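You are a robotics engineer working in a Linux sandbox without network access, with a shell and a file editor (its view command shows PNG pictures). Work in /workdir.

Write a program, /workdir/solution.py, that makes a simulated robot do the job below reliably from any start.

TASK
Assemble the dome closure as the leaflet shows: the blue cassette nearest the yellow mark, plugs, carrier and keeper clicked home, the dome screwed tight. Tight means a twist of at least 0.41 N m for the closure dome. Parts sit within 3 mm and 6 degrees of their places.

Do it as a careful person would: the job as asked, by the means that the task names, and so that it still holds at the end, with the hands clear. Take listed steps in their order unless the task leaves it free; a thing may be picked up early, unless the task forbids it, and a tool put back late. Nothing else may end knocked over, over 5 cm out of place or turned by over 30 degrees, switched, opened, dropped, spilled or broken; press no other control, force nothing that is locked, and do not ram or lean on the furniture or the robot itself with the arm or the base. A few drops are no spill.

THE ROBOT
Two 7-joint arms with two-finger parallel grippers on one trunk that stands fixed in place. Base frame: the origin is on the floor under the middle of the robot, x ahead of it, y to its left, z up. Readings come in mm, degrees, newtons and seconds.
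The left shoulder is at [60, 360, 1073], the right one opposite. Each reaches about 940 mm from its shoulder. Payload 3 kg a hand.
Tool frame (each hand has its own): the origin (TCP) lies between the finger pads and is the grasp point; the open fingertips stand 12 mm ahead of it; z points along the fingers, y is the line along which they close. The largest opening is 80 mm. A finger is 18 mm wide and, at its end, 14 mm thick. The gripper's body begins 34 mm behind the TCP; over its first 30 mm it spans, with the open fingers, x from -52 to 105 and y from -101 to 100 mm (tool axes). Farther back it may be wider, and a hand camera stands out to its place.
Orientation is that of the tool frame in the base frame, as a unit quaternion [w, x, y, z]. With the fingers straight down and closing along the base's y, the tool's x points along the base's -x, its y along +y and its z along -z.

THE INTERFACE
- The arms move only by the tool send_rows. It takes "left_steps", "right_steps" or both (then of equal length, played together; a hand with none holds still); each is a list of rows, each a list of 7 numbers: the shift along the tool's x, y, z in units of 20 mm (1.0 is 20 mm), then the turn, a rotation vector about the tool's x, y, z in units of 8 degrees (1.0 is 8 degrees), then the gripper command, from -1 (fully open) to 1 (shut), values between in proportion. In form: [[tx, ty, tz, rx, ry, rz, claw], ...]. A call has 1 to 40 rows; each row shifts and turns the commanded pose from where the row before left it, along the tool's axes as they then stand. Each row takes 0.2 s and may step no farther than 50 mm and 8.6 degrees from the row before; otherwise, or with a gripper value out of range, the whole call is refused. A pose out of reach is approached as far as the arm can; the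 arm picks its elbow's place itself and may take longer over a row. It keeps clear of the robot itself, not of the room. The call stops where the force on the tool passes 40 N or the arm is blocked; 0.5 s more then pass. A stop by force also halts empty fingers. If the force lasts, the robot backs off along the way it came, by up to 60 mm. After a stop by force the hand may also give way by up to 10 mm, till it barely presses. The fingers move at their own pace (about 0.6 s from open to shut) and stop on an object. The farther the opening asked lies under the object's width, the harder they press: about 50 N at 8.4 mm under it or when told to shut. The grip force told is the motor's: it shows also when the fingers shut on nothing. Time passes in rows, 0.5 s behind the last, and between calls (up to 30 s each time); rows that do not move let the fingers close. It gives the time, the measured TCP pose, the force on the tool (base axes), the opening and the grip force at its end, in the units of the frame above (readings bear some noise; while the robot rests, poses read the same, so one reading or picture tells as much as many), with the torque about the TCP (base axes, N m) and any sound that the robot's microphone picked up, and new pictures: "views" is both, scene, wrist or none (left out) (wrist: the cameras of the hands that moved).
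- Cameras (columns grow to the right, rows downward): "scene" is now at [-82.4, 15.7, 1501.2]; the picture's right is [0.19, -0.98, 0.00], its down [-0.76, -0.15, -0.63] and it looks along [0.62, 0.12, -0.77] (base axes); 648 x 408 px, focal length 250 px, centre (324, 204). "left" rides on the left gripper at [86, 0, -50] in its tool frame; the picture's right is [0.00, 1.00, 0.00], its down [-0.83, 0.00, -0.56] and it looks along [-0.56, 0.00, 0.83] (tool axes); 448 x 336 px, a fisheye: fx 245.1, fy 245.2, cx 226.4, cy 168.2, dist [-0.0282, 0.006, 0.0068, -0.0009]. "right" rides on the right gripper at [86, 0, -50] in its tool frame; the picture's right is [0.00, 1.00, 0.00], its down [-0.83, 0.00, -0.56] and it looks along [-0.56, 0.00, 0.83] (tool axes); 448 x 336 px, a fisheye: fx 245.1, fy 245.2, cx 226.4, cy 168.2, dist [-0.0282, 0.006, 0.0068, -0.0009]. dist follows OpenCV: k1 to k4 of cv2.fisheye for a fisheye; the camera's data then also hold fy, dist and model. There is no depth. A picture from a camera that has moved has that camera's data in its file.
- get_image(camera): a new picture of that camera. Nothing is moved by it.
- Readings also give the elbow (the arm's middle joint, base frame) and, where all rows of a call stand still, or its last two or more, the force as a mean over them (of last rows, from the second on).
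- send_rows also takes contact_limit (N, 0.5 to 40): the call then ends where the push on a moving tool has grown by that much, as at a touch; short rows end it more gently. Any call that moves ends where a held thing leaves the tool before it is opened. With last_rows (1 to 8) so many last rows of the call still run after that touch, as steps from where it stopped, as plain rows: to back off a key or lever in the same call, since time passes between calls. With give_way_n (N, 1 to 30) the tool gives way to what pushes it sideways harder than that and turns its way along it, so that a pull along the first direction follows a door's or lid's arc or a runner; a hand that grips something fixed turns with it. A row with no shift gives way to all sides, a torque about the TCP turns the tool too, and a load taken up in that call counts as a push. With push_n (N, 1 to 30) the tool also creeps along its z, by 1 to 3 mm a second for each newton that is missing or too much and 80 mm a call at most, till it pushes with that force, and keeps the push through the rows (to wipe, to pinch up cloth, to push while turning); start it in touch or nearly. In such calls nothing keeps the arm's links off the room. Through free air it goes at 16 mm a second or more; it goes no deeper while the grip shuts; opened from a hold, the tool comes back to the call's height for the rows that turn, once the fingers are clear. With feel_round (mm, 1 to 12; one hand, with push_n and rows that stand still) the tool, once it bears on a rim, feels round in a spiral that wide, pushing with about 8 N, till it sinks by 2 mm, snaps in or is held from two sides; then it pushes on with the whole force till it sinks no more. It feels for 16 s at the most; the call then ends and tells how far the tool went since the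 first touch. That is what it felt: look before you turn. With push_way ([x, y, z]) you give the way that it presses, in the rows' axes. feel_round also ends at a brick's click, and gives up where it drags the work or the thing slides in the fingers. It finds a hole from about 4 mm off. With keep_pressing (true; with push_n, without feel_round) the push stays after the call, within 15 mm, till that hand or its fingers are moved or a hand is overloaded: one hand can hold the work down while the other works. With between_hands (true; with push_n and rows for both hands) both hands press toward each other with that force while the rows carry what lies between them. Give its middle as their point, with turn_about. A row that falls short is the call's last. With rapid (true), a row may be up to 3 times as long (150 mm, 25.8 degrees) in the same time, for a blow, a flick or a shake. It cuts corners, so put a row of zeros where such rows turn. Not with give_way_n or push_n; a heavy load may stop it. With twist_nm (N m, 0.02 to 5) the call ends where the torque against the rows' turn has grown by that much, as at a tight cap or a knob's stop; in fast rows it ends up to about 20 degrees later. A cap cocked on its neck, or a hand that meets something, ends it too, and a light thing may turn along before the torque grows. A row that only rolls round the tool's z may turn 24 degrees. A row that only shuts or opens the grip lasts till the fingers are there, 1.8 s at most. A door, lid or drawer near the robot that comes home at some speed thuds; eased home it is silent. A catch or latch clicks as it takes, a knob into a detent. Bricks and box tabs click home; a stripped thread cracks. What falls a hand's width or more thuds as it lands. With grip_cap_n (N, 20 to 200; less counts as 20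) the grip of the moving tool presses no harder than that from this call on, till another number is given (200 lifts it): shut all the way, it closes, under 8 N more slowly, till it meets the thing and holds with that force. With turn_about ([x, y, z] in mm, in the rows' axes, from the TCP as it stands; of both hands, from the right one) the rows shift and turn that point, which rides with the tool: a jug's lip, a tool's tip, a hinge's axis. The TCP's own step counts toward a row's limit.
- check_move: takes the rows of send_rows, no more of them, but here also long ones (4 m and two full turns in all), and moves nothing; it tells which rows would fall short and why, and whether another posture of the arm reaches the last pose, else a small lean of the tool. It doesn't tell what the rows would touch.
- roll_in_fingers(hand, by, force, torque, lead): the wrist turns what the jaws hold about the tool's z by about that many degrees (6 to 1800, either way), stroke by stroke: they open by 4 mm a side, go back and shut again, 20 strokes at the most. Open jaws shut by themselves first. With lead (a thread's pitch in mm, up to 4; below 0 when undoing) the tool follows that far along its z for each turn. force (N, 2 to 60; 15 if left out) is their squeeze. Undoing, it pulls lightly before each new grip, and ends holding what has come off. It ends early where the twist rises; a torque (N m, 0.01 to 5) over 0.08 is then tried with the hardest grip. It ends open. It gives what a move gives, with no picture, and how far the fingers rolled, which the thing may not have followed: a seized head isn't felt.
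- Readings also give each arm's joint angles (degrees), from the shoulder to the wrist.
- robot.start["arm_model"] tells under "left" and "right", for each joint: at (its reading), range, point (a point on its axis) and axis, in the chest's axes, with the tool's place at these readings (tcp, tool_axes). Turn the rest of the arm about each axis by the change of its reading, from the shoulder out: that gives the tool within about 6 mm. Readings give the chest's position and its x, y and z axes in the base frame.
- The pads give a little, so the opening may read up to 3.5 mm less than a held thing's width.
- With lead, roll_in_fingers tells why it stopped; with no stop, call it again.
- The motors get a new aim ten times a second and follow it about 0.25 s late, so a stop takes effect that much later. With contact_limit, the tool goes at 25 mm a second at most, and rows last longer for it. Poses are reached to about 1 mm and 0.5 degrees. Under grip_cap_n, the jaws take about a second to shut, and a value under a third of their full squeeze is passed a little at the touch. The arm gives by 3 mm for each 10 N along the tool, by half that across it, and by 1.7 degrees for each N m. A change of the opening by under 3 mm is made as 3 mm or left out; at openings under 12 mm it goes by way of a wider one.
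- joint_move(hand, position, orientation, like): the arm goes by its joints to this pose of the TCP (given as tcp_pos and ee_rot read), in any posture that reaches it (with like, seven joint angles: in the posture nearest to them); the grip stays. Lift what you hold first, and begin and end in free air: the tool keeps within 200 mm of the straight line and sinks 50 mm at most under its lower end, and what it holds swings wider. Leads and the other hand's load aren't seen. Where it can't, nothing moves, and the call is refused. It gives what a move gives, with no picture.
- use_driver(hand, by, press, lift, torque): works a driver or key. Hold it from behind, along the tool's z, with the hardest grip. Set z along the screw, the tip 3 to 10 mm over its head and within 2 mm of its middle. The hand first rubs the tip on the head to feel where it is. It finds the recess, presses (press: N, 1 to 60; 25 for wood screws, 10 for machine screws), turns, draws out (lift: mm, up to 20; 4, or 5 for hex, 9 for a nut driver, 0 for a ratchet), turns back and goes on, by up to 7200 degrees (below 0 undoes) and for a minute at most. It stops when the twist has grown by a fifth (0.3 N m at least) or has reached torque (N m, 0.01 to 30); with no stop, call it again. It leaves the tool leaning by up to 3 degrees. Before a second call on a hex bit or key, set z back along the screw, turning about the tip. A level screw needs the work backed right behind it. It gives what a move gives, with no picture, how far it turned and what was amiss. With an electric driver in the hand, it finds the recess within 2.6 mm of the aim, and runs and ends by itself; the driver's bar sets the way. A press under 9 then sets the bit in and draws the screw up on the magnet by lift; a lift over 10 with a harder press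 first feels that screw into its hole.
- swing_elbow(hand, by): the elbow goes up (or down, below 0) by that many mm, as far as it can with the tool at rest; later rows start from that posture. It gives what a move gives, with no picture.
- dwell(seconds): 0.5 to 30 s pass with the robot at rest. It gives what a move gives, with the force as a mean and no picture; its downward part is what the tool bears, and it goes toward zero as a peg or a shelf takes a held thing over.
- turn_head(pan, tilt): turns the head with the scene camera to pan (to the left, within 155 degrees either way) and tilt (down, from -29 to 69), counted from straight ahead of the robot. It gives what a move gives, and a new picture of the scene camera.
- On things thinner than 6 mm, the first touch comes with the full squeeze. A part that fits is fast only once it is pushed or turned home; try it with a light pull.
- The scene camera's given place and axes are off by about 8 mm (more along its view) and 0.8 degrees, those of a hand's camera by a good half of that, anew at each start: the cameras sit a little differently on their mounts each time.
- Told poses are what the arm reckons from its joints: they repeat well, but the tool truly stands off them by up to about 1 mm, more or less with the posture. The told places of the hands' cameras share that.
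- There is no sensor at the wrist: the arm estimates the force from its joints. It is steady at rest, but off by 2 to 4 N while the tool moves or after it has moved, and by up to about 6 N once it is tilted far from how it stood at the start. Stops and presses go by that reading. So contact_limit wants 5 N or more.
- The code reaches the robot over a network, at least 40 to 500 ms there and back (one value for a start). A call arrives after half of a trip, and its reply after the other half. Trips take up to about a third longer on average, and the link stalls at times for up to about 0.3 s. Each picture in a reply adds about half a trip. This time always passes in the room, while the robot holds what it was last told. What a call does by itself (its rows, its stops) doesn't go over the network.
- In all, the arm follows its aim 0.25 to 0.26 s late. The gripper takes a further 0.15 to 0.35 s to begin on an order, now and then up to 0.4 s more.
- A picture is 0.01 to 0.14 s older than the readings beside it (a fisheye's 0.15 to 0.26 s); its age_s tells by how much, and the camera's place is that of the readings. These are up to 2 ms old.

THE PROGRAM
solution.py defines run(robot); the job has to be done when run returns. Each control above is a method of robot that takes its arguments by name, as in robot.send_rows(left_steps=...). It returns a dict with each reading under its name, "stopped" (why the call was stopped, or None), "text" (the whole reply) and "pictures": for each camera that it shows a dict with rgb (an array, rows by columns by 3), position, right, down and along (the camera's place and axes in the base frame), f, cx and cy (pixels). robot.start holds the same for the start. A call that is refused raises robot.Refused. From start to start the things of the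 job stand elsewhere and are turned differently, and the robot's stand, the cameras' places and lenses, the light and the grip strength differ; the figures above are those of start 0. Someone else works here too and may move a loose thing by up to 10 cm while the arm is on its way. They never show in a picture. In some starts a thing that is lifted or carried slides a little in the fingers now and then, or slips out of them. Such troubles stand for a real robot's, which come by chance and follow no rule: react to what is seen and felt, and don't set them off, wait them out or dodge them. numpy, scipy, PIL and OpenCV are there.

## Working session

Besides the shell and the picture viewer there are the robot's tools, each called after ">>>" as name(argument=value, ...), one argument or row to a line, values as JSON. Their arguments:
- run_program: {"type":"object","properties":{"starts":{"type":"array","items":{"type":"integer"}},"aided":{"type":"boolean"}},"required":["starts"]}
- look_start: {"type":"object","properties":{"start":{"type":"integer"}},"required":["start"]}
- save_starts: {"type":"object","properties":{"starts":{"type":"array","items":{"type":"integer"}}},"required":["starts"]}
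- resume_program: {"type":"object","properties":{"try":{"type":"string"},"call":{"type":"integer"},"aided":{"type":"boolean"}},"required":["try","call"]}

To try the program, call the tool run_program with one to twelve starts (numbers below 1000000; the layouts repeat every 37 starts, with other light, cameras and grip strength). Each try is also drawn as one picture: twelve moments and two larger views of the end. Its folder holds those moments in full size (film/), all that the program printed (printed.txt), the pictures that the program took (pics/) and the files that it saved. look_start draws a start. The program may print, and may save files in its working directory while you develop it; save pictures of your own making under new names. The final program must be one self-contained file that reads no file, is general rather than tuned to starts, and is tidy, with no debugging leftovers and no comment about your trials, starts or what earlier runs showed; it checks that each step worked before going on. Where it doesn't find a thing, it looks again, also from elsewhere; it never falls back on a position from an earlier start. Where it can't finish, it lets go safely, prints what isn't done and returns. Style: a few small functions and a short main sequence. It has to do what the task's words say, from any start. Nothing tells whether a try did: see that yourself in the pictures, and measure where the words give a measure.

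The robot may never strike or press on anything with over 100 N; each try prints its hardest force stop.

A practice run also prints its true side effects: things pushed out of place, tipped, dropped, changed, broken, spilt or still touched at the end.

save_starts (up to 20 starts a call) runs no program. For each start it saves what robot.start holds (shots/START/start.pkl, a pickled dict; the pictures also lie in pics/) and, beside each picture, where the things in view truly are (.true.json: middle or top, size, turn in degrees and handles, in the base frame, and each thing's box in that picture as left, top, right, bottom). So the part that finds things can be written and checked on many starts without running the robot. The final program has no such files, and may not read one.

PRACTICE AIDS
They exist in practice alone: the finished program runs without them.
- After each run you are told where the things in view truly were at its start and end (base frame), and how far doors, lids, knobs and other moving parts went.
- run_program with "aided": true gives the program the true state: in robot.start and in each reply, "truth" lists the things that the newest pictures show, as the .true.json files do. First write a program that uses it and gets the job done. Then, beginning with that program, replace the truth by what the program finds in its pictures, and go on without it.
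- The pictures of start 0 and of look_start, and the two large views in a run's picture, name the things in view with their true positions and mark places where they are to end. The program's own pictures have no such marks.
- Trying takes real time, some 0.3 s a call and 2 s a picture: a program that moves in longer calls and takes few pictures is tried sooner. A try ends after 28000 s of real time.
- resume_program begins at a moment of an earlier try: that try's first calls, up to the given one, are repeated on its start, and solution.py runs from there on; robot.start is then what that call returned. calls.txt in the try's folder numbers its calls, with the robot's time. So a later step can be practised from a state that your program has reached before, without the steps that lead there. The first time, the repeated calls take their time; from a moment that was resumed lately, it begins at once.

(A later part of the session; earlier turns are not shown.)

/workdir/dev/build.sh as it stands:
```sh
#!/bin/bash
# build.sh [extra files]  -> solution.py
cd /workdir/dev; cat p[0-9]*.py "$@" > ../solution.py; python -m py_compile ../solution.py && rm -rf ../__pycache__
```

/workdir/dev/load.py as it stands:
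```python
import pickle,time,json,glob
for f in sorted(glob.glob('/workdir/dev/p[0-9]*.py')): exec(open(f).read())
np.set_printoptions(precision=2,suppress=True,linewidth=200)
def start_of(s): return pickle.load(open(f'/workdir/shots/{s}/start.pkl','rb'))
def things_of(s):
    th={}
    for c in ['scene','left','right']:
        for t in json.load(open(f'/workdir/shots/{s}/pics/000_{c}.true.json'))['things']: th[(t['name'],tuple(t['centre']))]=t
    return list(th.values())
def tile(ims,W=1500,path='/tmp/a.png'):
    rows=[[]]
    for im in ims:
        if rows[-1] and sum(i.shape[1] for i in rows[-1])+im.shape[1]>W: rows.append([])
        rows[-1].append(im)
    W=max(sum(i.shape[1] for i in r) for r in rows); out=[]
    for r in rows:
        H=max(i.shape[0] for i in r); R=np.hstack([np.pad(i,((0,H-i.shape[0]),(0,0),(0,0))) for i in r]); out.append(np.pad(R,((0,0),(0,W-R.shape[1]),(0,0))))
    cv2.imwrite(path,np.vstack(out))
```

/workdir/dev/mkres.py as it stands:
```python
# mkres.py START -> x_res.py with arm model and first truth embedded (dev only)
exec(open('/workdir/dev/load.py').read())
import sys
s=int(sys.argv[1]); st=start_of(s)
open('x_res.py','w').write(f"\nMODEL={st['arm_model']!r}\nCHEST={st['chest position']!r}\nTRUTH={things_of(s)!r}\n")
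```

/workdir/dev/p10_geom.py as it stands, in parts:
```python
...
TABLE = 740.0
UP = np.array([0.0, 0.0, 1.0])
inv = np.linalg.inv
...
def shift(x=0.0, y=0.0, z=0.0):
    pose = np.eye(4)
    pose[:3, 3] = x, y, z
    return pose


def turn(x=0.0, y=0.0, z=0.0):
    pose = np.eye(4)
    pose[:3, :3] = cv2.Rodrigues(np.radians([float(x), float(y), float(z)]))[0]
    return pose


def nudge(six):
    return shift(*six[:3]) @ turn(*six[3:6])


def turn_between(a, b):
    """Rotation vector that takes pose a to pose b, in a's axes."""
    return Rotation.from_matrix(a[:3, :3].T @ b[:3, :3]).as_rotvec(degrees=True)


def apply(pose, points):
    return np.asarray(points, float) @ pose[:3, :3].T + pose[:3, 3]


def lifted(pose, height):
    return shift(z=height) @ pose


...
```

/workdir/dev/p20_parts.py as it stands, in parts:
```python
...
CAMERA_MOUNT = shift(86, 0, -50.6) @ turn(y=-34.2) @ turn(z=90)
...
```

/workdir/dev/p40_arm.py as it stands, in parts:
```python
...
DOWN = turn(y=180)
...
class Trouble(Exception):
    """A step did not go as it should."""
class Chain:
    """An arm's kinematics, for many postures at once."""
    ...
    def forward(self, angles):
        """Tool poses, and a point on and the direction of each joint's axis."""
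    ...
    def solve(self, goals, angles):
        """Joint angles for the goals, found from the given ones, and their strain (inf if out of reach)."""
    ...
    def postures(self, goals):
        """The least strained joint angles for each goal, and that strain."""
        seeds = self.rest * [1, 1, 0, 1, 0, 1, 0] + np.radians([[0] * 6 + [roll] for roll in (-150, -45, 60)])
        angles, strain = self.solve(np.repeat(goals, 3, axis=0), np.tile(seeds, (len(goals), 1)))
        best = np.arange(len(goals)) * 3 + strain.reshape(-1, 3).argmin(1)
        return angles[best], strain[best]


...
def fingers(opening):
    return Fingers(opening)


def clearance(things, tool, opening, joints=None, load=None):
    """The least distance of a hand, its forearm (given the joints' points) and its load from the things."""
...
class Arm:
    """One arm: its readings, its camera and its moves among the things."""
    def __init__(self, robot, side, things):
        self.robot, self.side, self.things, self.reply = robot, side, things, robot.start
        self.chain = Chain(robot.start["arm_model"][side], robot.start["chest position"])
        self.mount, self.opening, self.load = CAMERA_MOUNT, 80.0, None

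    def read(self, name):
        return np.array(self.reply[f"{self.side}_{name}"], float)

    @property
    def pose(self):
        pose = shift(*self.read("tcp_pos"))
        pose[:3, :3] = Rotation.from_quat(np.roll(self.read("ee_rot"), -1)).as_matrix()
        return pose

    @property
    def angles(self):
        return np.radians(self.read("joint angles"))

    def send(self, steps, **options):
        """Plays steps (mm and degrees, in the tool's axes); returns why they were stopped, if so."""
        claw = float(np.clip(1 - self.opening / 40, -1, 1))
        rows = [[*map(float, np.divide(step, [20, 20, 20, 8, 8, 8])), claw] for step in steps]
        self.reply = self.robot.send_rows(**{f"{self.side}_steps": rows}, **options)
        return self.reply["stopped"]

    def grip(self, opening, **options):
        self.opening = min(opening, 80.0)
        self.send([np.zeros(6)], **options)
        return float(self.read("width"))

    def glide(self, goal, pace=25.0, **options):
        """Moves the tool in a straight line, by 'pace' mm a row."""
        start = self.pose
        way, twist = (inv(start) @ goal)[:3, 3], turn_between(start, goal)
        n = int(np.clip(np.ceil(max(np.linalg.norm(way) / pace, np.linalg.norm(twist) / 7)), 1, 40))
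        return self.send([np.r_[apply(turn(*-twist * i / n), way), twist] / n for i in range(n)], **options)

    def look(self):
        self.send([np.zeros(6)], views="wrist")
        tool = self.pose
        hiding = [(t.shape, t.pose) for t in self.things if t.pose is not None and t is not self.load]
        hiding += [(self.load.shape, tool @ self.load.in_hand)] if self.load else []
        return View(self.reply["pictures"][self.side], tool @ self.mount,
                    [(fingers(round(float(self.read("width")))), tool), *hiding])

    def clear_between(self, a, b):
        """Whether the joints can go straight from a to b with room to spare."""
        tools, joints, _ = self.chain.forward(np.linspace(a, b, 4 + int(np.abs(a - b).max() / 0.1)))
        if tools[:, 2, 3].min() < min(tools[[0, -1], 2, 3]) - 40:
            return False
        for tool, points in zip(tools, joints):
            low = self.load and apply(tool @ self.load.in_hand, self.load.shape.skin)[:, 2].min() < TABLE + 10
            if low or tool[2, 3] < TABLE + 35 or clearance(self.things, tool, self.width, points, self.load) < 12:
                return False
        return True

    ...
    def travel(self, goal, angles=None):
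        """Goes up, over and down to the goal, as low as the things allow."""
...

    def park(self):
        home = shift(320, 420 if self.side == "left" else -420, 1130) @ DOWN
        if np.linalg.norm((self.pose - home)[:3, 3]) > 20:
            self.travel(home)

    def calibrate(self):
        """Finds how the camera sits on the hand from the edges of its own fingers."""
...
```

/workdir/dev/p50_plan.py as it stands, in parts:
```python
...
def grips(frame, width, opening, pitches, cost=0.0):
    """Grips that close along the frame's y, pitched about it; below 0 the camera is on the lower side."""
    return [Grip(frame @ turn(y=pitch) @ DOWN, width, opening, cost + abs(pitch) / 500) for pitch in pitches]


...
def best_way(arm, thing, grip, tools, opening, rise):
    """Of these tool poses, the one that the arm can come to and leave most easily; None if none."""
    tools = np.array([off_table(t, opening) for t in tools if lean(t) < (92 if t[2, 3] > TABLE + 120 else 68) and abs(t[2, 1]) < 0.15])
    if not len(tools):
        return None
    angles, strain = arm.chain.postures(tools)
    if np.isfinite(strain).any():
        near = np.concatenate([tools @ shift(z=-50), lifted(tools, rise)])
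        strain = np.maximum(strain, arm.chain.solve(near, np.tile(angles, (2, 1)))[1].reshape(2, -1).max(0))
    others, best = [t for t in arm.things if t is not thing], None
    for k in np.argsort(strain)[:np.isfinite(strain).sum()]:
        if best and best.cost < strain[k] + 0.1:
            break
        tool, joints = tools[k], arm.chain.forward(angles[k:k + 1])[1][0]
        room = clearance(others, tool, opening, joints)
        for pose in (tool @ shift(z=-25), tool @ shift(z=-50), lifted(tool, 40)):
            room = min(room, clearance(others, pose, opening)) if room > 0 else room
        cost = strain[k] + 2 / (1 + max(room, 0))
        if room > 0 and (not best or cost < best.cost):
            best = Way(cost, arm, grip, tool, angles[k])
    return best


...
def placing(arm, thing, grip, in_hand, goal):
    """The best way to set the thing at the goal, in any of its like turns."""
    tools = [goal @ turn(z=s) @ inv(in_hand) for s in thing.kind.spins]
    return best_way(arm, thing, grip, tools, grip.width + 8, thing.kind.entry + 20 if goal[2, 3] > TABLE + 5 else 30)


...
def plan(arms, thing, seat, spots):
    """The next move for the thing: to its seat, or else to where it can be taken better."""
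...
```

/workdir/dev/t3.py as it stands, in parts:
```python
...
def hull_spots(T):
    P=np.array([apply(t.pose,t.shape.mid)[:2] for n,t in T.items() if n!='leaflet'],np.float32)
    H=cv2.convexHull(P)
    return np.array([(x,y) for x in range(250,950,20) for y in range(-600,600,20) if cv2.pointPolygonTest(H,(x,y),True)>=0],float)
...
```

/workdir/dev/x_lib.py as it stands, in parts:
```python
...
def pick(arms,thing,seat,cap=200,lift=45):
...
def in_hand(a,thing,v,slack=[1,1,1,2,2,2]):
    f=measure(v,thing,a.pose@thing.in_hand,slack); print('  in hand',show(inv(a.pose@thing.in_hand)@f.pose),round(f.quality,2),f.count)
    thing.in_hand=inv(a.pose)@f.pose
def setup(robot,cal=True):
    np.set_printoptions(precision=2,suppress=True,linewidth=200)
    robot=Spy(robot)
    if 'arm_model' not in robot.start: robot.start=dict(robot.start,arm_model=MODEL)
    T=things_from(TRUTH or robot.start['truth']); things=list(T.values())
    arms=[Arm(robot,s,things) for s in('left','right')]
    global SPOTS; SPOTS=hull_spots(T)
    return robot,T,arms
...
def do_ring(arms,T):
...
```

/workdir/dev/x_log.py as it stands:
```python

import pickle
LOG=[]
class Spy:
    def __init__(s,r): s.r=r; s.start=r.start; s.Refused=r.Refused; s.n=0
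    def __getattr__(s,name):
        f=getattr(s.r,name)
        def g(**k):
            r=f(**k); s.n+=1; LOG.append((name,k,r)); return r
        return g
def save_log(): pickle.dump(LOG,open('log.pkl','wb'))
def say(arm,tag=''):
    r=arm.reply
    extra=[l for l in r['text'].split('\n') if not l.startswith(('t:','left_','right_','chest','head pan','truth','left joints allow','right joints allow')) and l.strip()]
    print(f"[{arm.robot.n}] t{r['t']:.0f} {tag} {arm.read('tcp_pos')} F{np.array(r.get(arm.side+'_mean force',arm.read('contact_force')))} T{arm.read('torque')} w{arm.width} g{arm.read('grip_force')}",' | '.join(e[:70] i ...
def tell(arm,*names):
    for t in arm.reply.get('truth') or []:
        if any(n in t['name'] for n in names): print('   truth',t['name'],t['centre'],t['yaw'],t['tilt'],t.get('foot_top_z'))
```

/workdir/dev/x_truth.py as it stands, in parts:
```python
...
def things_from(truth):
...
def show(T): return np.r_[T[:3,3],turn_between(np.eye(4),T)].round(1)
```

View /workdir/runs/016_start7/film.png

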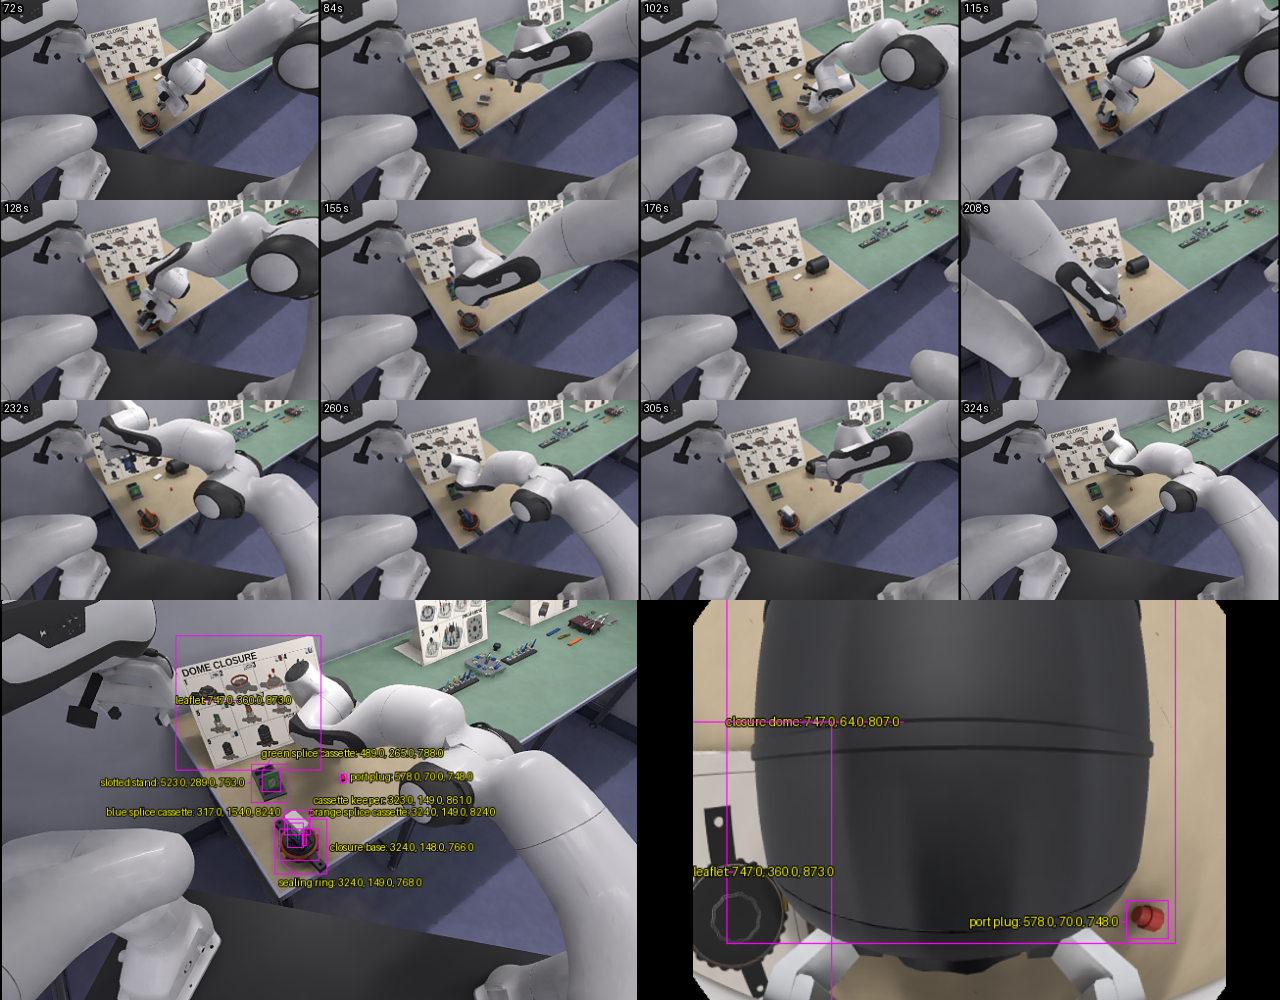

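```bash
cd /workdir/dev; cat > fake.py <<'E'
# kinematic stand-in for the robot (offline planning tests)
class Fake:
    class Refused(Exception): pass
    def __init__(s,start):
        s.start=start; s.st=dict(start); s.chain={h:Chain(start['arm_model'][h],start['chest position']) for h in('left','right')}; s.travel=0
    def put(s,h,q):
        T=s.chain[h].forward(q[None])[0][0]
        s.st=dict(s.st); s.st[h+'_tcp_pos']=T[:3,3]; s.st[h+'_ee_rot']=np.roll(Rotation.from_matrix(T[:3,:3]).as_quat(),1); s.st[h+'_joint angles']=np.degrees(q); s.st['stopped']=None
        return s.st
    def joint_move(s,hand,position,orientation,like): return s.put(hand,np.radians(like))
    def send_rows(s,left_steps=None,right_steps=None,**k):
        h='left' if left_steps else 'right'; q=np.radians(s.st[h+'_joint angles']); T=s.chain[h].forward(q[None])[0][0]
        for r in left_steps or right_steps: T=T@nudge(np.array(r[:6])*[20,20,20,8,8,8])
        q,e=s.chain[h].solve(T[None],q[None]); st=s.put(h,q[0]); st[h+'_width']=max(40*(1-r[6]),getattr(s,'minw',0))
        if not np.isfinite(e[0]): print('  glide falls short',h,show(T))
        return st
E
cat > t5.py <<'E'
exec(open('/workdir/dev/load.py').read()); exec(open('x_truth.py').read()); exec(open('fake.py').read())
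from t3 import hull_spots
r=Fake(start_of(7)); T=things_from(things_of(7)); things=list(T.values()); arms=[Arm(r,x,things) for x in('left','right')]
base=T['base']
for n,q in dict(ring=shift(z=24),plug0=shift(0,29,44.3),carrier=shift(z=44.3),green=shift(0,9,54),orange=shift(0,0,54),blue=shift(0,-9,54),keeper=shift(z=124.3)).items(): T[n].pose=base.pose@q
th=T['dome']; m=plan(arms,th,base.pose@shift(z=40),hull_spots(T)); w=m.pick; a=w.arm
a.travel(w.tool@shift(z=-50),w.angles); a.glide(w.tool); a.load=th; th.in_hand=inv(a.pose)@th.pose; a.glide(lifted(a.pose,20))
B=placing(a,th,w.grip,th.in_hand,m.goal); goal=lifted(B.tool,115)
print(np.degrees(a.angles),np.degrees(B.angles))
for level in TABLE+np.array([200,310,380]):
    up,over=(lifted(e,max(level-e[2,3],0)) for e in (a.pose,goal))
    (p,q),strain=a.chain.solve(np.array([up,over]),np.array([a.angles,B.angles])); print(level,strain,np.degrees(p),np.degrees(q))
    tools,J,_=a.chain.forward(np.linspace(p,q,10))
    for t,j in zip(tools,J): print('  ',show(t),round(clearance(things,t,47,j,th),1))
E
python t5.py
```

```text
[ 42.75  70.71  -1.67  45.91 -25.93  65.4  -79.42] [  37.93   30.95    8.71  107.05   54.58   82.18 -139.23]
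940.0 [0.12 0.07] [ 42.85  59.06  -0.83  47.89 -25.29  74.36 -83.37] [  40.29   20.16    5.05  106.12   55.83   90.5  -130.97]
   [697.2 118.5 940.  152.9 -66.5  33.9] 40.0
   [659.9 120.2 933.3 155.7 -63.3  18.4] 40.0
   [618.8 123.2 931.5 158.  -59.6   2.9] 40.0
   [575.1 127.2 934.8 159.8 -55.6 -12.5] 40.0
   [529.9 131.6 943.  161.  -51.4 -27.7] 40.0
   [484.6 136.2 955.9 161.7 -47.2 -42.9] 40.0
   [440.3 140.5 973.  161.9 -43.  -57.9] 40.0
   [ 398.   144.1  993.6 -159.    38.5   71.6] 36.3
   [ 358.6  146.7 1016.7 -149.6   33.1   81.3] -2.8
   [ 323.   148.  1041.5 -139.4   28.4   88.8] 17.3
1050.0 [ inf 0.07] [ 46.03  62.63 -10.12  26.59 -16.03  90.08 -91.83] [  40.27   19.52    4.99  105.85   55.87   91.08 -130.27]
   [ 695.6  116.9 1049.5  153.1  -66.5   34.2] 40.0
   [ 669.   121.2 1030.2  157.5  -62.1   17.8] 40.0
   [ 635.4  127.1 1016.6  160.9  -57.5    1.6] 40.0
   [ 596.   133.7 1008.9  163.5  -52.8  -14.5] 40.0
   [ 552.6  140.2 1007.   165.1  -48.1  -30.2] 40.0
   [ 506.6  145.9 1010.   165.8  -43.7  -45.7] 40.0
   [ 459.5  150.  1017.2 -164.3   39.4   60.2] 40.0
   [ 412.5  151.9 1027.1 -156.7   34.6   71.6] 40.0
   [ 366.7  151.4 1038.5 -148.3   30.9   81.1] 9.0
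   [ 323.   148.  1050.  -139.4   28.4   88.8] 25.8
1120.0 [ inf 0.06] [ 49.03  49.59 -13.96  41.52 -13.54  87.97 -93.07] [  40.01   15.06    4.64  102.57   56.38   95.95 -124.2 ]
   [ 678.3  102.2 1110.   153.9  -66.3   33.2] 40.0
   [ 649.2  104.9 1090.5  158.1  -63.4   17.1] 40.0
   [ 614.5  110.  1076.9  161.4  -60.1    1.1] 40.0
   [ 575.6  116.9 1069.4  163.9  -56.2  -14.6] 40.0
   [ 533.9  124.4 1067.8  165.5  -52.   -30.1] 40.0
   [ 490.5  131.8 1071.4  166.1  -47.7  -45.3] 40.0
   [ 446.8  138.3 1079.6 -162.8   42.6   59.1] 40.0
   [ 403.7  143.4 1091.2 -155.8   37.2   70.6] 40.0
   [ 362.2  146.7 1105.  -147.9   32.4   80.5] 40.0
   [ 323.   148.  1120.  -139.4   28.4   88.8] 40.0
```

```bash
cd /workdir/dev; python - <<'E'
s=open('p40_arm.py').read()
a=s.index('    def glide('); b=s.index('    def look(')
s=s[:a]+'''    def glide(self, *goals, pace=25.0, **options):
        """Moves the tool in straight lines through the goals, by 'pace' mm a row; returns why it stopped, if so."""
        steps = []
        for start, goal in zip((self.pose, *goals), goals):
            way, twist = (inv(start) @ goal)[:3, 3], turn_between(start, goal)
            n = int(max(np.linalg.norm(way) / pace, np.linalg.norm(twist) / 8.4)) + 1
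            steps += [np.r_[apply(turn(*-twist * i / n), way), twist] / n for i in range(n)]
        for first in range(0, len(steps), 40):
            if self.send(steps[first:first + 40], **options):
                break
        return self.reply["stopped"]

    def move(self, *goals, **options):
        if self.glide(*goals, **options):
            raise Trouble(self.reply["stopped"])

'''+s[b:]
a=s.index('    def clear_between('); b=s.index('    def park(')
s=s[:a]+'''    def headroom(self, tool, joints):
        """How far a pose on the way must be raised to pass everything."""
        for rise in range(0, 330, 15):
            pose = lifted(tool, rise)
            lowest = apply(pose @ self.load.in_hand, self.load.shape.skin)[:, 2].min() if self.load else np.inf
            if min(lowest, pose[2, 3] - 25) > TABLE + 12 and \\
                    clearance(self.things, pose, self.width, joints + rise * UP, self.load) > 18:
                return rise
        raise Trouble("no free way")

    def travel(self, goal, angles=None):
        """Goes straight over the table to the goal, turning as its joints would, no higher than need be."""
        angles = self.chain.postures(goal[None])[0][0] if angles is None else angles
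        start = self.pose
        n = 2 + int(max(np.linalg.norm((goal - start)[:3, 3]) / 30, np.abs(angles - self.angles).max() / 0.11))
        path, joints, _ = self.chain.forward(np.linspace(self.angles, angles, n))
        straighten = np.linspace(start[:3, 3], goal[:3, 3], n) - path[:, :3, 3]
        path[:, :3, 3] += straighten
        path[0], path[-1] = start, goal
        floor = path[:, 2, 3] + [self.headroom(*at) for at in zip(path, joints + straighten[:, None])]
        floor = np.maximum(floor, np.maximum(np.r_[floor[1:], 0], np.r_[0, floor[:-1]]))
        path[:, 2, 3] = np.minimum(np.maximum.accumulate(floor), np.maximum.accumulate(floor[::-1])[::-1])
        self.move(path[0], *path, path[-1], pace=35)
        if np.linalg.norm(self.pose[:3] - path[-1][:3], axis=0).clip(max=9) @ [30, 30, 30, 1] > 5:
            self.swing(path[-1], angles)
        self.move(goal, pace=15)

    def swing(self, goal, angles):
        """Goes by the joints, where the rows have left the arm in a posture that falls short."""
        quaternion = np.roll(Rotation.from_matrix(goal[:3, :3]).as_quat(), 1)
        try:
            self.reply = self.robot.joint_move(hand=self.side, position=goal[:3, 3].tolist(),
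                                               orientation=quaternion.tolist(), like=np.degrees(angles).tolist())
        except self.robot.Refused as refusal:
            raise Trouble(str(refusal))
        if self.reply["stopped"]:
            raise Trouble(self.reply["stopped"])

'''+s[b:]
s=s.replace('''    @property
    def angles(self):''','''    @property
    def width(self):
        return float(self.read("width"))

    @property
    def angles(self):''').replace('return float(self.read("width"))\n\n    def glide','return self.width\n\n    def glide').replace('fingers(round(float(self.read("width"))))','fingers(round(self.width))')
open('p40_arm.py','w').write(s)
import re
s=open('x_lib.py').read()
s=re.sub(r'(a\.glide\((?:[^()]|\((?:[^()]|\([^()]*\))*\))*?),(\d+(?:\.\d+)?)([,)])',lambda m:m.group(0) if m.group(1).count('(')-m.group(1).count(')')!=1 else f"{m.group(1)},pace={m.group(2)}{m.group(3)}",s)
open('x_lib.py','w').write(s)
s=open('p50_plan.py').read()
s=s.replace("room = clearance(others, tool, opening, joints)","room = min(clearance(others, tool, opening, joints), clearance(others, tool, grip.width - 1) + 0.5)")
open('p50_plan.py','w').write(s)
E
grep -n "glide" x_lib.py | cut -c1-170
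cat > x2.py <<'E'

def run(robot):
    robot,T,arms=setup(robot)
    try:
        base=T['base']
        for a in arms: print('cal',a.calibrate(),show(inv(CAMERA_MOUNT)@a.mount))
        do_ring(arms,T)
        th=T['dome']
        a,B=pick(arms,th,base.pose@shift(z=40),200,20)
        seat=B.tool@th.in_hand
        a.travel(lifted(B.tool,30),B.angles)
        v=a.look(); say(a,'over'); in_hand(a,th,v,[2,2,2,4,4,4]); tell(a,'dome')
        a.glide(lifted(seat,20)@inv(th.in_hand),pace=5,contact_limit=6); say(a,'low'); print('   err',show(inv(seat)@a.pose@th.in_hand))
        v=a.look(); tell(a,'dome')
        a.glide(lifted(seat,-16)@inv(th.in_hand),pace=2,contact_limit=6); say(a,'in'); print('   err',show(inv(seat)@a.pose@th.in_hand))
        v=a.look(); tell(a,'dome')
        a.grip(a.width+16); say(a,'open'); a.load=None; th.pose=seat
        a.glide(a.pose@shift(z=-50)); a.look(); tell(a,'dome','base')
    finally: save_log()
E
./build.sh x_truth.py x_log.py x_lib.py x2.py
```

```text
27:    a.glide(tool@shift(z=-22)); a.glide(tool,pace=5,contact_limit=12); say(a,'at grasp'); print('   err',show(inv(tool)@a.pose))
29:    if retruth(a,thing): a.glide(a.pose@shift(z=-50)); continue
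33:    a.glide(lifted(a.pose,lift),pace=10); say(a,'lifted')
39:    a.travel(lifted(B.tool,25),B.angles); a.glide(lifted(B.tool,-2),pace=3,contact_limit=6); say(a,'staged')
40:    thing.pose=a.pose@thing.in_hand; a.grip(w.grip.opening); a.load=None; a.glide(a.pose@shift(z=-50)); a.look(); tell(a,thing.name[:4]); print(show(thing.pose))
63:        a.glide(seat@inv(ring.in_hand),pace=3,contact_limit=6); say(a,'low'); print('   err',show(inv(seat)@a.pose@ring.in_hand))
66:        a.glide(lifted(a.pose,50)); a.look(); tell(a,'ring','base')
73:        a.glide(lifted(seat,rise+3)@inv(th.in_hand),pace=3,contact_limit=6); say(a,'low'); print('   err',show(inv(seat)@a.pose@th.in_hand))
75:        a.glide(lifted(seat,-6)@inv(th.in_hand),pace=2,contact_limit=6); say(a,'in'); print('   err',show(inv(seat)@a.pose@th.in_hand))
83:        a.glide(a.pose@shift(z=-50)); a.look(); tell(a,name[:4],'base')
```

>>> run_program(
  starts=[36],
  aided=true,
)

```text
start 36: the program ran to its end; ended at 90 s after 52 calls; force stops 0; side effects: none; picture: runs/017_start36/film.png
truly, at the start (base frame, mm): closure base middle [707.0, 33.0, 766.0], turned 158.0 degrees; blue splice cassette middle [599.0, 190.0, 788.0], turned -16.0 degrees; orange splice cassette middle [611.0, 230.0, 788.0], turned -16.0 degrees; green splice cassette middle [588.0, 149.0, 788.0], turned -16.0 degrees; sealing ring middle [640.0, -151.0, 744.0], turned 116.0 degrees; port plug middle [485.0, -7.0, 748.0], turned 71.0 degrees; port plug middle [582.0, -33.0, 748.0], turned -162.0 degrees; cassette carrier middle [529.0, -89.0, 755.0], turned -1.0 degrees; cassette keeper middle [787.0, -152.0, 747.0], turned 35.0 degrees; closure dome middle [908.0, -93.0, 787.0], turned 58.0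 degrees; slotted stand middle [599.0, 190.0, 753.0], turned -16.0 degrees; leaflet middle [876.0, 242.0, 873.0], turned -53.0 degrees
truly, at the end (base frame, mm): closure base middle [707.0, 33.0, 766.0], turned 158.0 degrees; blue splice cassette middle [599.0, 190.0, 788.0], turned -16.0 degrees; orange splice cassette middle [611.0, 230.0, 788.0], turned -16.0 degrees; green splice cassette middle [588.0, 149.0, 788.0], turned -16.0 degrees; sealing ring middle [706.0, 33.0, 768.0], turned -125.0 degrees; port plug middle [485.0, -7.0, 748.0], turned 71.0 degrees; port plug middle [582.0, -33.0, 748.0], turned -162.0 degrees; cassette carrier middle [529.0, -89.0, 755.0], turned -1.0 degrees; cassette keeper middle [787.0, -152.0, 747.0], turned 35.0 degrees; closure dome middle [707.0, 33.0, 853.0], turned -73.0 degrees; slotted stand middle [599.0, 190.0, 753.0], turned -16.0 degrees; leaflet middle [876.0, 242.0, 873.0], turned -53.0 degrees
cal 0.8550980687141418 [ 6.   5.6  4.  -0.4 -0.3 -0.5]
cal 0.8329812288284302 [5.3 1.2 4.4 0.  0.2 0.3]
PLAN ring right [0] 0.8 direct
  seen ring [ 0.6 -0.3  0.2 -0.  -0.  -0. ] 0.73 327
[20] t33 at grasp [ 620.5 -108.9  753.2] F[ 1.6  0.9 -1.7] T[0.15 0.38 0.3 ] w26.4 g0.1 
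   err [-0.7 -0.2  0.8  0.2 -0.3 -0.4]
  seen ring [ 0.1  0.   0.5 -0.1  0.1 -0. ] 0.66 292
[22] t36 shut [ 620.4 -108.9  753.5] F[ 1.64  0.97 -1.78] T[0.17 0.41 0.28] w6.3 g28.8 
[23] t38 lifted [ 620.8 -108.3  798.9] F[ 1.3 -0.5 -2.4] T[ 0.17  0.23 -0.06] w6.3 g29.3 
  in hand [-0.  -1.4  0.6 -0.2  0.2 -0. ] 0.72 245
   truth sealing ring [641.0, -150.0, 789.0] 118.0 0 [785.0, 793.0]
  base [ 1.1 -1.6  0.4 -0.  -0.   0. ] 0.6 281
[28] t50 low [679.4  -1.7 805.1] F[-0.3 -2.9  0.1] T[0.52 0.1  0.26] w6.3 g29.2 
   err [-0.2 -0.7 -0.1 -0.1 -0.   0.3]
[30] t53 open [679.3  -1.7 805.1] F[-0.34 -3.06  0.  ] T[0.56 0.05 0.27] w14.2 g0.0 
   truth closure base [707.0, 33.0, 766.0] 158.0 0 [740.0, 792.0]
   truth sealing ring [707.0, 34.0, 768.0] -125.0 0 [764.0, 772.0]
PLAN dome right [2] 0.6 direct
  seen dome [ 0.9 -0.1  1.1 -0.   0.3  0. ] 0.57 149
[38] t66 at grasp [844.1 -51.9 786. ] F[ 0.9 -0.7  1.2] T[0.02 0.15 0.07] w61.7 g0.1 
   err [-1.   0.6  0.5  0.2 -0.3  0.2]
  seen dome [-0.  -0.3 -0.2  0.1 -0.   0. ] 0.63 105
[40] t69 shut [844.1 -51.5 786.5] F[1.33 0.74 1.58] T[-0.02  0.16 -0.02] w46.9 g36.9 
[41] t70 lifted [844.3 -52.2 806.8] F[ 0.9  0.1 -0.2] T[ 0.1   0.22 -0.1 ] w46.9 g36.7 
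  in hand [ 0.1  0.4 -0.3  0.2 -0.2 -0. ] 0.59 107
   truth closure dome [908.0, -93.0, 806.0] 57.0 90 [752.0, 860.0]
[45] t79 over [706.5  35.7 958. ] F[ 0.43 -1.52 -2.86] T[0.35 0.23 0.16] w46.9 g37.1 
  in hand [-0.1  0.1 -0.   0.   0.  -0. ] 0.59 107
   truth closure dome [707.0, 35.0, 882.0] -73.0 0 [809.0, 954.0]
[46] t81 low [706.7  35.  947.3] F[-0.9 -0.8 -2. ] T[0.21 0.23 0.25] w46.9 g36.7 
   err [-0.6 -0.9 19.6 -0.2  0.3 -0. ]
   truth closure dome [707.0, 33.0, 871.0] -73.0 0 [799.0, 944.0]
[48] t85 in [706.3  35.  929.4] F[-0.4 -3.8  0.4] T[0.4  0.15 0.35] w46.9 g36.7 stopped in row 12 (right hand): the force on the tool changed by as mu
   err [-0.8 -1.1  1.7 -0.3  0.2 -0.1]
   truth closure dome [707.0, 33.0, 853.0] -73.0 0 [781.0, 926.0]
[50] t88 open [707.3  35.1 929.3] F[ 0.65 -2.52 -0.47] T[0.34 0.34 0.36] w62.7 g0.0 
   truth closure base [707.0, 33.0, 766.0] 158.0 0 [740.0, 792.0]
   truth closure dome [707.0, 33.0, 853.0] -73.0 0 [781.0, 925.0]
```

```bash
cd /workdir/dev; python mkres.py 36
cat > x2.py <<'E'

def run(robot):
    robot,T,arms=setup(robot)
    try:
        base=T['base']; th=T['dome']; th.pose=base.pose@shift(z=41); T['ring'].pose=base.pose@shift(z=24)
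        a=arms[1]; a.opening=a.width
        top=shift(707,33,781+143.7)@turn(z=120)@DOWN
        a.travel(lifted(top,40)); a.grip(62); a.glide(top,pace=5,contact_limit=8); say(a,'at knob'); print(np.degrees(a.angles))
        a.look(); tell(a,'dome','base')
        for k in range(5):
            a.grip(0); say(a,'shut')
            for j in range(2):
                a.send([[0,0,0,0,0,20]]*6,push_n=4,twist_nm=0.3); say(a,'roll'); print(round(np.degrees(a.angles[6])))
                a.look(); say(a); tell(a,'dome','base')
            a.grip(60); z=a.pose[2,3]
            a.send([[0,0,0,0,0,-24]]*10)
            a.glide(shift(707,33,z)@turn(z=120)@DOWN)
    finally: save_log()
E
./build.sh x_truth.py x_log.py x_lib.py x_res.py x2.py
```

```text
(no output)
```

>>> resume_program(
  try="017_start36",
  call=52,
  aided=true,
)

```text
start 36: the program ran to its end; ended at 180 s after 45 calls; force stops 3, the hardest at 41 N; side effects: none; picture: runs/018_start36/film.png
truly, at the start (base frame, mm): closure base middle [707.0, 33.0, 766.0], turned 158.0 degrees; blue splice cassette middle [599.0, 190.0, 788.0], turned -16.0 degrees; orange splice cassette middle [611.0, 230.0, 788.0], turned -16.0 degrees; green splice cassette middle [588.0, 149.0, 788.0], turned -16.0 degrees; sealing ring middle [640.0, -151.0, 744.0], turned 116.0 degrees; port plug middle [485.0, -7.0, 748.0], turned 71.0 degrees; port plug middle [582.0, -33.0, 748.0], turned -162.0 degrees; cassette carrier middle [529.0, -89.0, 755.0], turned -1.0 degrees; cassette keeper middle [787.0, -152.0, 747.0], turned 35.0 degrees; closure dome middle [908.0, -93.0, 787.0], turned 58.0 degrees; slotted stand middle [599.0, 190.0, 753.0], turned -16.0 degrees; leaflet middle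 [876.0, 242.0, 873.0], turned -53.0 degrees
truly, at the end (base frame, mm): closure base middle [830.0, -16.0, 792.0], turned 89.0 degrees; blue splice cassette middle [599.0, 190.0, 788.0], turned -16.0 degrees; orange splice cassette middle [611.0, 230.0, 788.0], turned -16.0 degrees; green splice cassette middle [588.0, 149.0, 788.0], turned -16.0 degrees; sealing ring middle [838.0, -17.0, 791.0], turned 83.0 degrees; port plug middle [485.0, -7.0, 748.0], turned 71.0 degrees; port plug middle [582.0, -33.0, 748.0], turned -162.0 degrees; cassette carrier middle [529.0, -89.0, 755.0], turned -1.0 degrees; cassette keeper middle [787.0, -152.0, 747.0], turned 35.0 degrees; closure dome middle [914.0, -19.0, 789.0], turned -89.0 degrees; slotted stand middle [599.0, 190.0, 753.0], turned -16.0 degrees; leaflet middle [876.0, 242.0, 873.0], turned -53.0 degrees
.71 -1.32] T[0.28 0.07 0.01] w0.0 g26.3 stops so far: 2, the hardest at 41 N
   truth closure base [764.0, -20.0, 766.0] 78.0 0 [740.0, 792.0]
   truth closure dome [764.0, -20.0, 850.0] -104.0 0 [778.0, 922.0]
[25] t138 roll [706.7  34.  901.6] F[-1.4 -0.6 -0.7] T[ 0.26 -0.12  0.21] w0.0 g26.6 stops so far: 2, the hardest at 41 N
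44
[26] t139  [706.9  33.9 901.8] F[-0.81 -0.85 -0.69] T[ 0.27 -0.11  0.18] w0.0 g26.8 stops so far: 2, the hardest at 41 N
   truth closure base [764.0, -20.0, 766.0] 78.0 0 [740.0, 792.0]
   truth closure dome [764.0, -20.0, 850.0] -104.0 0 [778.0, 922.0]
[30] t149 shut [707.2  33.  901.5] F[ 0.61 -1.24 -2.62] T[0.36 0.2  0.1 ] w0.0 g29.0 stops so far: 2, the hardest at 41 N
[31] t151 roll [707.5  34.  889. ] F[-1.1 -0.7  1. ] T[ 0.19 -0.04  0.  ] w0.0 g28.8 stops so far: 2, the hardest at 41 N | stopped in row 5 (right hand): the torque grew by the amount asked; th
0
[32] t152  [707.6  33.8 889.2] F[-0.95 -0.76  1.12] T[ 0.23 -0.06  0.04] w0.0 g28.8 stops so far: 2, the hardest at 41 N
   truth closure base [754.0, -27.0, 766.0] 92.0 0 [740.0, 792.0]
   truth closure dome [754.0, -27.0, 850.0] -115.0 0 [778.0, 922.0]
[33] t156 roll [708.   34.5 873.3] F[-0.7 -2.  -0.8] T[ 0.37 -0.07  0.17] w0.0 g28.3 stops so far: 2, the hardest at 41 N
112
[34] t157  [707.8  33.9 872.5] F[-0.84 -1.34 -0.92] T[ 0.33 -0.03  0.21] w0.0 g28.5 stops so far: 2, the hardest at 41 N
   truth closure base [754.0, -27.0, 766.0] 92.0 0 [740.0, 792.0]
   truth closure dome [754.0, -27.0, 850.0] -114.0 0 [778.0, 922.0]
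[38] t166 shut [707.6  32.4 871.9] F[-0.51 -1.02  0.87] T[ 0.35 -0.23  0.16] w0.0 g28.5 stops so far: 3, the hardest at 41 N
[39] t169 roll [707.4  32.9 851.9] F[-0.3  0.6 -0.5] T[ 0.13  0.12 -0.01] w0.0 g28.5 stops so far: 3, the hardest at 41 N
32
[40] t170  [707.5  32.7 851.9] F[-0.7   0.62 -0.54] T[ 0.14  0.06 -0.05] w0.0 g29.3 stops so far: 3, the hardest at 41 N
   truth closure base [830.0, -16.0, 792.0] 89.0 93 [727.0, 858.0]
   truth closure dome [914.0, -19.0, 789.0] -89.0 93 [719.0, 858.0]
[41] t172 roll [707.9  32.4 847.3] F[ 0.  -0.5 -1. ] T[0.2  0.16 0.15] w0.0 g29.1 stops so far: 3, the hardest at 41 N | stopped in row 3 (right hand): the torque grew by the amount asked; th
70
[42] t173  [707.7  32.5 847.1] F[ 0.   -0.66 -0.86] T[0.22 0.17 0.14] w0.0 g29.0 stops so far: 3, the hardest at 41 N
   truth closure base [830.0, -16.0, 792.0] 89.0 93 [727.0, 858.0]
   truth closure dome [914.0, -19.0, 789.0] -89.0 93 [719.0, 858.0]
```

```bash
cd /workdir; cat runs/018_start36/printed.txt | cut -c1-200 | head -32
```

```text
[4] t98 at knob [707.   32.8 924.8] F[ 0.5 -1.3 -1.4] T[0.24 0.1  0.16] w62.7 g0.0 
[ 11.7  51.2  30.4  68.7 -25.3  66.2 -77.8]
   truth closure base [707.0, 33.0, 766.0] 158.0 0 [740.0, 792.0]
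   truth closure dome [707.0, 33.0, 853.0] -73.0 0 [781.0, 925.0]
[6] t101 shut [706.5  32.6 924.2] F[-0.41 -0.72 -0.81] T[ 0.19  0.22 -0.01] w46.9 g37.4 
[7] t104 roll [708.1  33.9 923.5] F[1.5 2.7 4.5] T[ 0.06 -0.1   0.12] w46.9 g37.2 
35
[8] t105  [708.1  33.9 923.5] F[1.46 2.74 4.5 ] T[ 0.07 -0.05  0.11] w46.9 g36.8 
   truth closure base [710.0, 34.0, 766.0] 140.0 0 [740.0, 793.0]
   truth closure dome [710.0, 33.0, 852.0] 167.0 0 [780.0, 925.0]
[9] t107 roll [698.   50.  924.4] F[-1.9  1.2 -2. ] T[0.12 0.21 0.32] w46.9 g36.9 right hand out of reach, approached as far as the arm can: row 6 (row 6: joint 7 at its end (1 is at the shoulder); sh
120
[10] t108  [698.1  49.6 924.3] F[-2.14 -0.91 -1.73] T[0.18 0.12 0.23] w46.9 g37.4 stops so far: 1, the hardest at 41 N
   truth closure base [698.0, 40.0, 768.0] 120.0 3 [737.0, 800.0]
   truth closure dome [698.0, 44.0, 854.0] 74.0 3 [779.0, 929.0]
[14] t116 shut [706.5  33.3 925.5] F[-0.36 -1.36  0.72] T[0.11 0.17 0.03] w46.9 g36.6 stops so far: 1, the hardest at 41 N
[15] t120 roll [708.2  34.2 925.5] F[ 3.6 -1.2  5.5] T[ 0.13 -0.02  0.15] w46.9 g37.1 stops so far: 1, the hardest at 41 N
32
[16] t121  [708.1  34.2 925.6] F[ 3.48 -1.03  5.44] T[ 0.15 -0.04  0.15] w46.9 g37.0 stops so far: 1, the hardest at 41 N
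   truth closure base [720.0, 36.0, 768.0] 85.0 2 [738.0, 797.0]
   truth closure dome [718.0, 34.0, 852.0] -38.0 2 [778.0, 926.0]
[17] t124 roll [705.3  34.4 925.6] F[-0.7 -1.8 -0.4] T[-0.15  0.29  0.12] w46.9 g36.9 right hand out of reach, approached as far as the arm can: row 6 (row 6: joint 7 at its end (1 is at the shoulder)
120
[18] t124  [704.9  35.1 925.9] F[-2.58 -1.85 -0.88] T[-0.07  0.11  0.12] w46.9 g37.2 stops so far: 2, the hardest at 41 N
   truth closure base [706.0, 18.0, 769.0] 34.0 4 [737.0, 800.0]
   truth closure dome [706.0, 23.0, 853.0] -131.0 4 [777.0, 929.0]
[22] t132 shut [707.   34.1 925.5] F[-3.02  0.36  0.35] T[ 0.26 -0.13 -0.04] w0.0 g26.6 stops so far: 2, the hardest at 41 N
[23] t133 roll [707.4  33.8 923.8] F[-1.7 -1.9 -1.6] T[0.4  0.05 0.09] w0.0 g26.9 stops so far: 2, the hardest at 41 N | stopped in row 2 (right hand): the torque grew by the amount asked; th
-69
[24] t134  [707.5  33.3 923.9] F[-2.05 -0.71 -1.32] T[0.28 0.07 0.01] w0.0 g26.3 stops so far: 2, the hardest at 41 N
   truth closure base [764.0, -20.0, 766.0] 78.0 0 [740.0, 792.0]
   truth closure dome [764.0, -20.0, 850.0] -104.0 0 [778.0, 922.0]
```

```bash
cd /workdir/dev
cat > t6.py <<'E'
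exec(open('/workdir/dev/load.py').read()); exec(open('x_truth.py').read()); exec(open('fake.py').read())
for s in range(37):
    r=Fake(start_of(s)); T=things_from(things_of(s)); things=list(T.values()); arms=[Arm(r,x,things) for x in('left','right')]
    b=T['base'].pose; out=''
    for a in arms:
        q,e=a.chain.postures((b@shift(z=185)@DOWN)[None]); out+=f" {a.side[0]} {np.hypot(*(b[:2,3]-[60,360 if a.side=='left' else -360])):.0f} e{e[0]:.1f} J4 {np.degrees(q[0,3]):.0f} |"
        for sp in (0,180):
            for g in grips(shift(84,0,20),22,40,[50])+grips(shift(-84,0,18),22,40,[-22]):
                w=best_way(a,T['base'],g,[b@turn(z=sp)@g.pose],40,30); out+=f" {w.cost:.1f}" if w else " ---"
    print(s,show(b)[[0,1,5]],out)
E
python t6.py
```

```text
0 [559. 185. -32.]  l 529 e0.0 J4 131 | --- --- --- 0.6 r 739 e0.3 J4 76 | --- --- --- 0.4
1 [558. 102. -46.]  l 561 e0.0 J4 124 | --- --- --- --- r 679 e0.4 J4 96 | --- --- --- ---
2 [638. 127.  46.]  l 623 e0.2 J4 110 | 0.5 0.8 --- 0.2 r 756 e0.0 J4 69 | --- 0.3 --- ---
3 [621. 102.  89.]  l 617 e1.3 J4 112 | 0.3 --- 0.5 0.2 r 727 e0.0 J4 81 | --- 0.2 0.3 ---
4 [ 500.  -16. -106.]  l 579 e0.0 J4 120 | --- 0.7 --- --- r 559 einf J4 124 | --- 1.6 --- 0.5
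5 [690.  21. -60.]  l 715 e0.0 J4 85 | --- --- --- --- r 736 e0.4 J4 77 | 0.7 --- --- 0.3
6 [688.  65. -48.]  l 694 e0.0 J4 91 | --- --- --- --- r 758 e0.3 J4 68 | --- --- --- ---
7 [ 323.  148. -128.]  l 338 e1.0 J4 166 | 0.4 0.7 --- --- r 572 e0.3 J4 122 | --- 0.6 --- 1.0
8 [696.  -9. 138.]  l 735 e0.6 J4 77 | --- --- --- 0.3 r 726 e0.0 J4 81 | --- 1.0 --- 0.7
9 [589.  64.  64.]  l 606 e0.5 J4 114 | 0.3 1.3 0.3 0.2 r 678 e0.0 J4 96 | --- 0.3 0.7 ---
10 [589. 157.  29.]  l 567 e0.1 J4 123 | --- 0.6 0.3 1.9 r 740 e0.0 J4 76 | --- 0.3 1.0 ---
11 [676.  60. -44.]  l 685 e0.0 J4 94 | --- 0.6 --- --- r 746 e0.3 J4 74 | --- 1.3 --- ---
12 [ 677.   -1. -136.]  l 715 e0.0 J4 85 | 0.8 1.0 --- 0.7 r 714 e0.6 J4 84 | 1.8 --- --- 0.3
13 [568.  50. -27.]  l 595 e0.0 J4 117 | --- --- --- 0.6 r 653 e0.1 J4 103 | --- --- --- 0.3
14 [708. 138. 164.]  l 685 e0.3 J4 94 | --- --- --- --- r 817 einf J4 14 | --- --- --- ---
15 [763.  75. 141.]  l 759 e0.8 J4 68 | --- --- --- --- r 827 einf J4 45 | --- --- --- ---
16 [ 542.   72. -171.]  l 561 e0.1 J4 124 | --- --- --- 0.7 r 647 e0.1 J4 104 | --- --- --- 0.5
17 [ 648.   24. -100.]  l 677 e0.0 J4 96 | --- --- --- --- r 702 einf J4 87 | --- --- --- ---
18 [578.  95. 162.]  l 582 e0.3 J4 120 | --- 0.4 --- 1.1 r 689 e0.0 J4 93 | 0.3 0.4 --- 0.7
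19 [ 543. -271.  -74.]  l 795 e0.1 J4 47 | --- 0.4 --- --- r 491 e0.4 J4 139 | --- 1.3 --- ---
20 [641.  44.  32.]  l 661 e0.1 J4 101 | --- 0.7 0.3 --- r 708 e0.0 J4 87 | --- 0.4 --- ---
21 [577.   5. -90.]  l 627 e0.0 J4 109 | --- --- --- --- r 633 einf J4 105 | --- --- --- 0.2
22 [549.  68.   5.]  l 570 e0.1 J4 122 | --- 0.6 1.3 --- r 650 e0.1 J4 104 | --- 0.5 1.3 ---
23 [ 594.   64. -133.]  l 611 e0.0 J4 113 | 0.2 0.3 --- 1.0 r 682 e0.5 J4 94 | --- --- --- 0.4
24 [676. 169.  28.]  l 645 e0.1 J4 105 | --- 0.6 0.5 0.3 r 812 einf J4 32 | --- 0.3 1.0 ---
25 [679.  17. -48.]  l 708 e0.0 J4 87 | --- --- --- --- r 725 e0.3 J4 81 | --- --- --- 0.6
26 [520.  73. -30.]  l 542 e0.0 J4 128 | --- --- --- 0.6 r 632 e0.2 J4 108 | 0.4 --- --- 0.3
27 [586.  55. -21.]  l 608 e0.0 J4 114 | --- 0.8 --- 0.6 r 670 e0.1 J4 98 | --- 0.6 0.3 0.3
28 [596.  96. 134.]  l 597 e1.0 J4 116 | --- --- --- --- r 704 e0.0 J4 88 | --- --- --- ---
29 [560.  -5. 178.]  l 619 e0.1 J4 111 | 0.5 --- --- 0.5 r 613 e0.1 J4 113 | 0.4 --- --- 0.5
30 [566. 105. 134.]  l 567 e1.1 J4 123 | --- --- --- --- r 687 e0.0 J4 93 | --- --- --- ---
31 [615. 119.  66.]  l 605 e0.4 J4 114 | --- 1.2 0.2 --- r 733 e0.0 J4 79 | --- 0.2 0.5 ---
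32 [469.  46.  14.]  l 516 e0.1 J4 134 | --- 0.8 --- 0.3 r 576 e0.1 J4 121 | --- 0.6 --- 0.4
33 [675. 221.   9.]  l 631 e0.0 J4 109 | --- --- --- --- r 846 einf J4 47 | --- --- --- ---
34 [735.  89. -44.]  l 727 e0.0 J4 81 | --- 0.2 0.7 --- r 811 einf J4 29 | --- 1.2 --- ---
35 [523.  64.  47.]  l 550 e0.3 J4 127 | --- 1.1 0.3 0.4 r 628 e0.0 J4 109 | --- 0.6 --- ---
36 [707.  33. 158.]  l 725 e0.3 J4 81 | --- --- --- --- r 757 e0.1 J4 69 | --- --- --- ---
```

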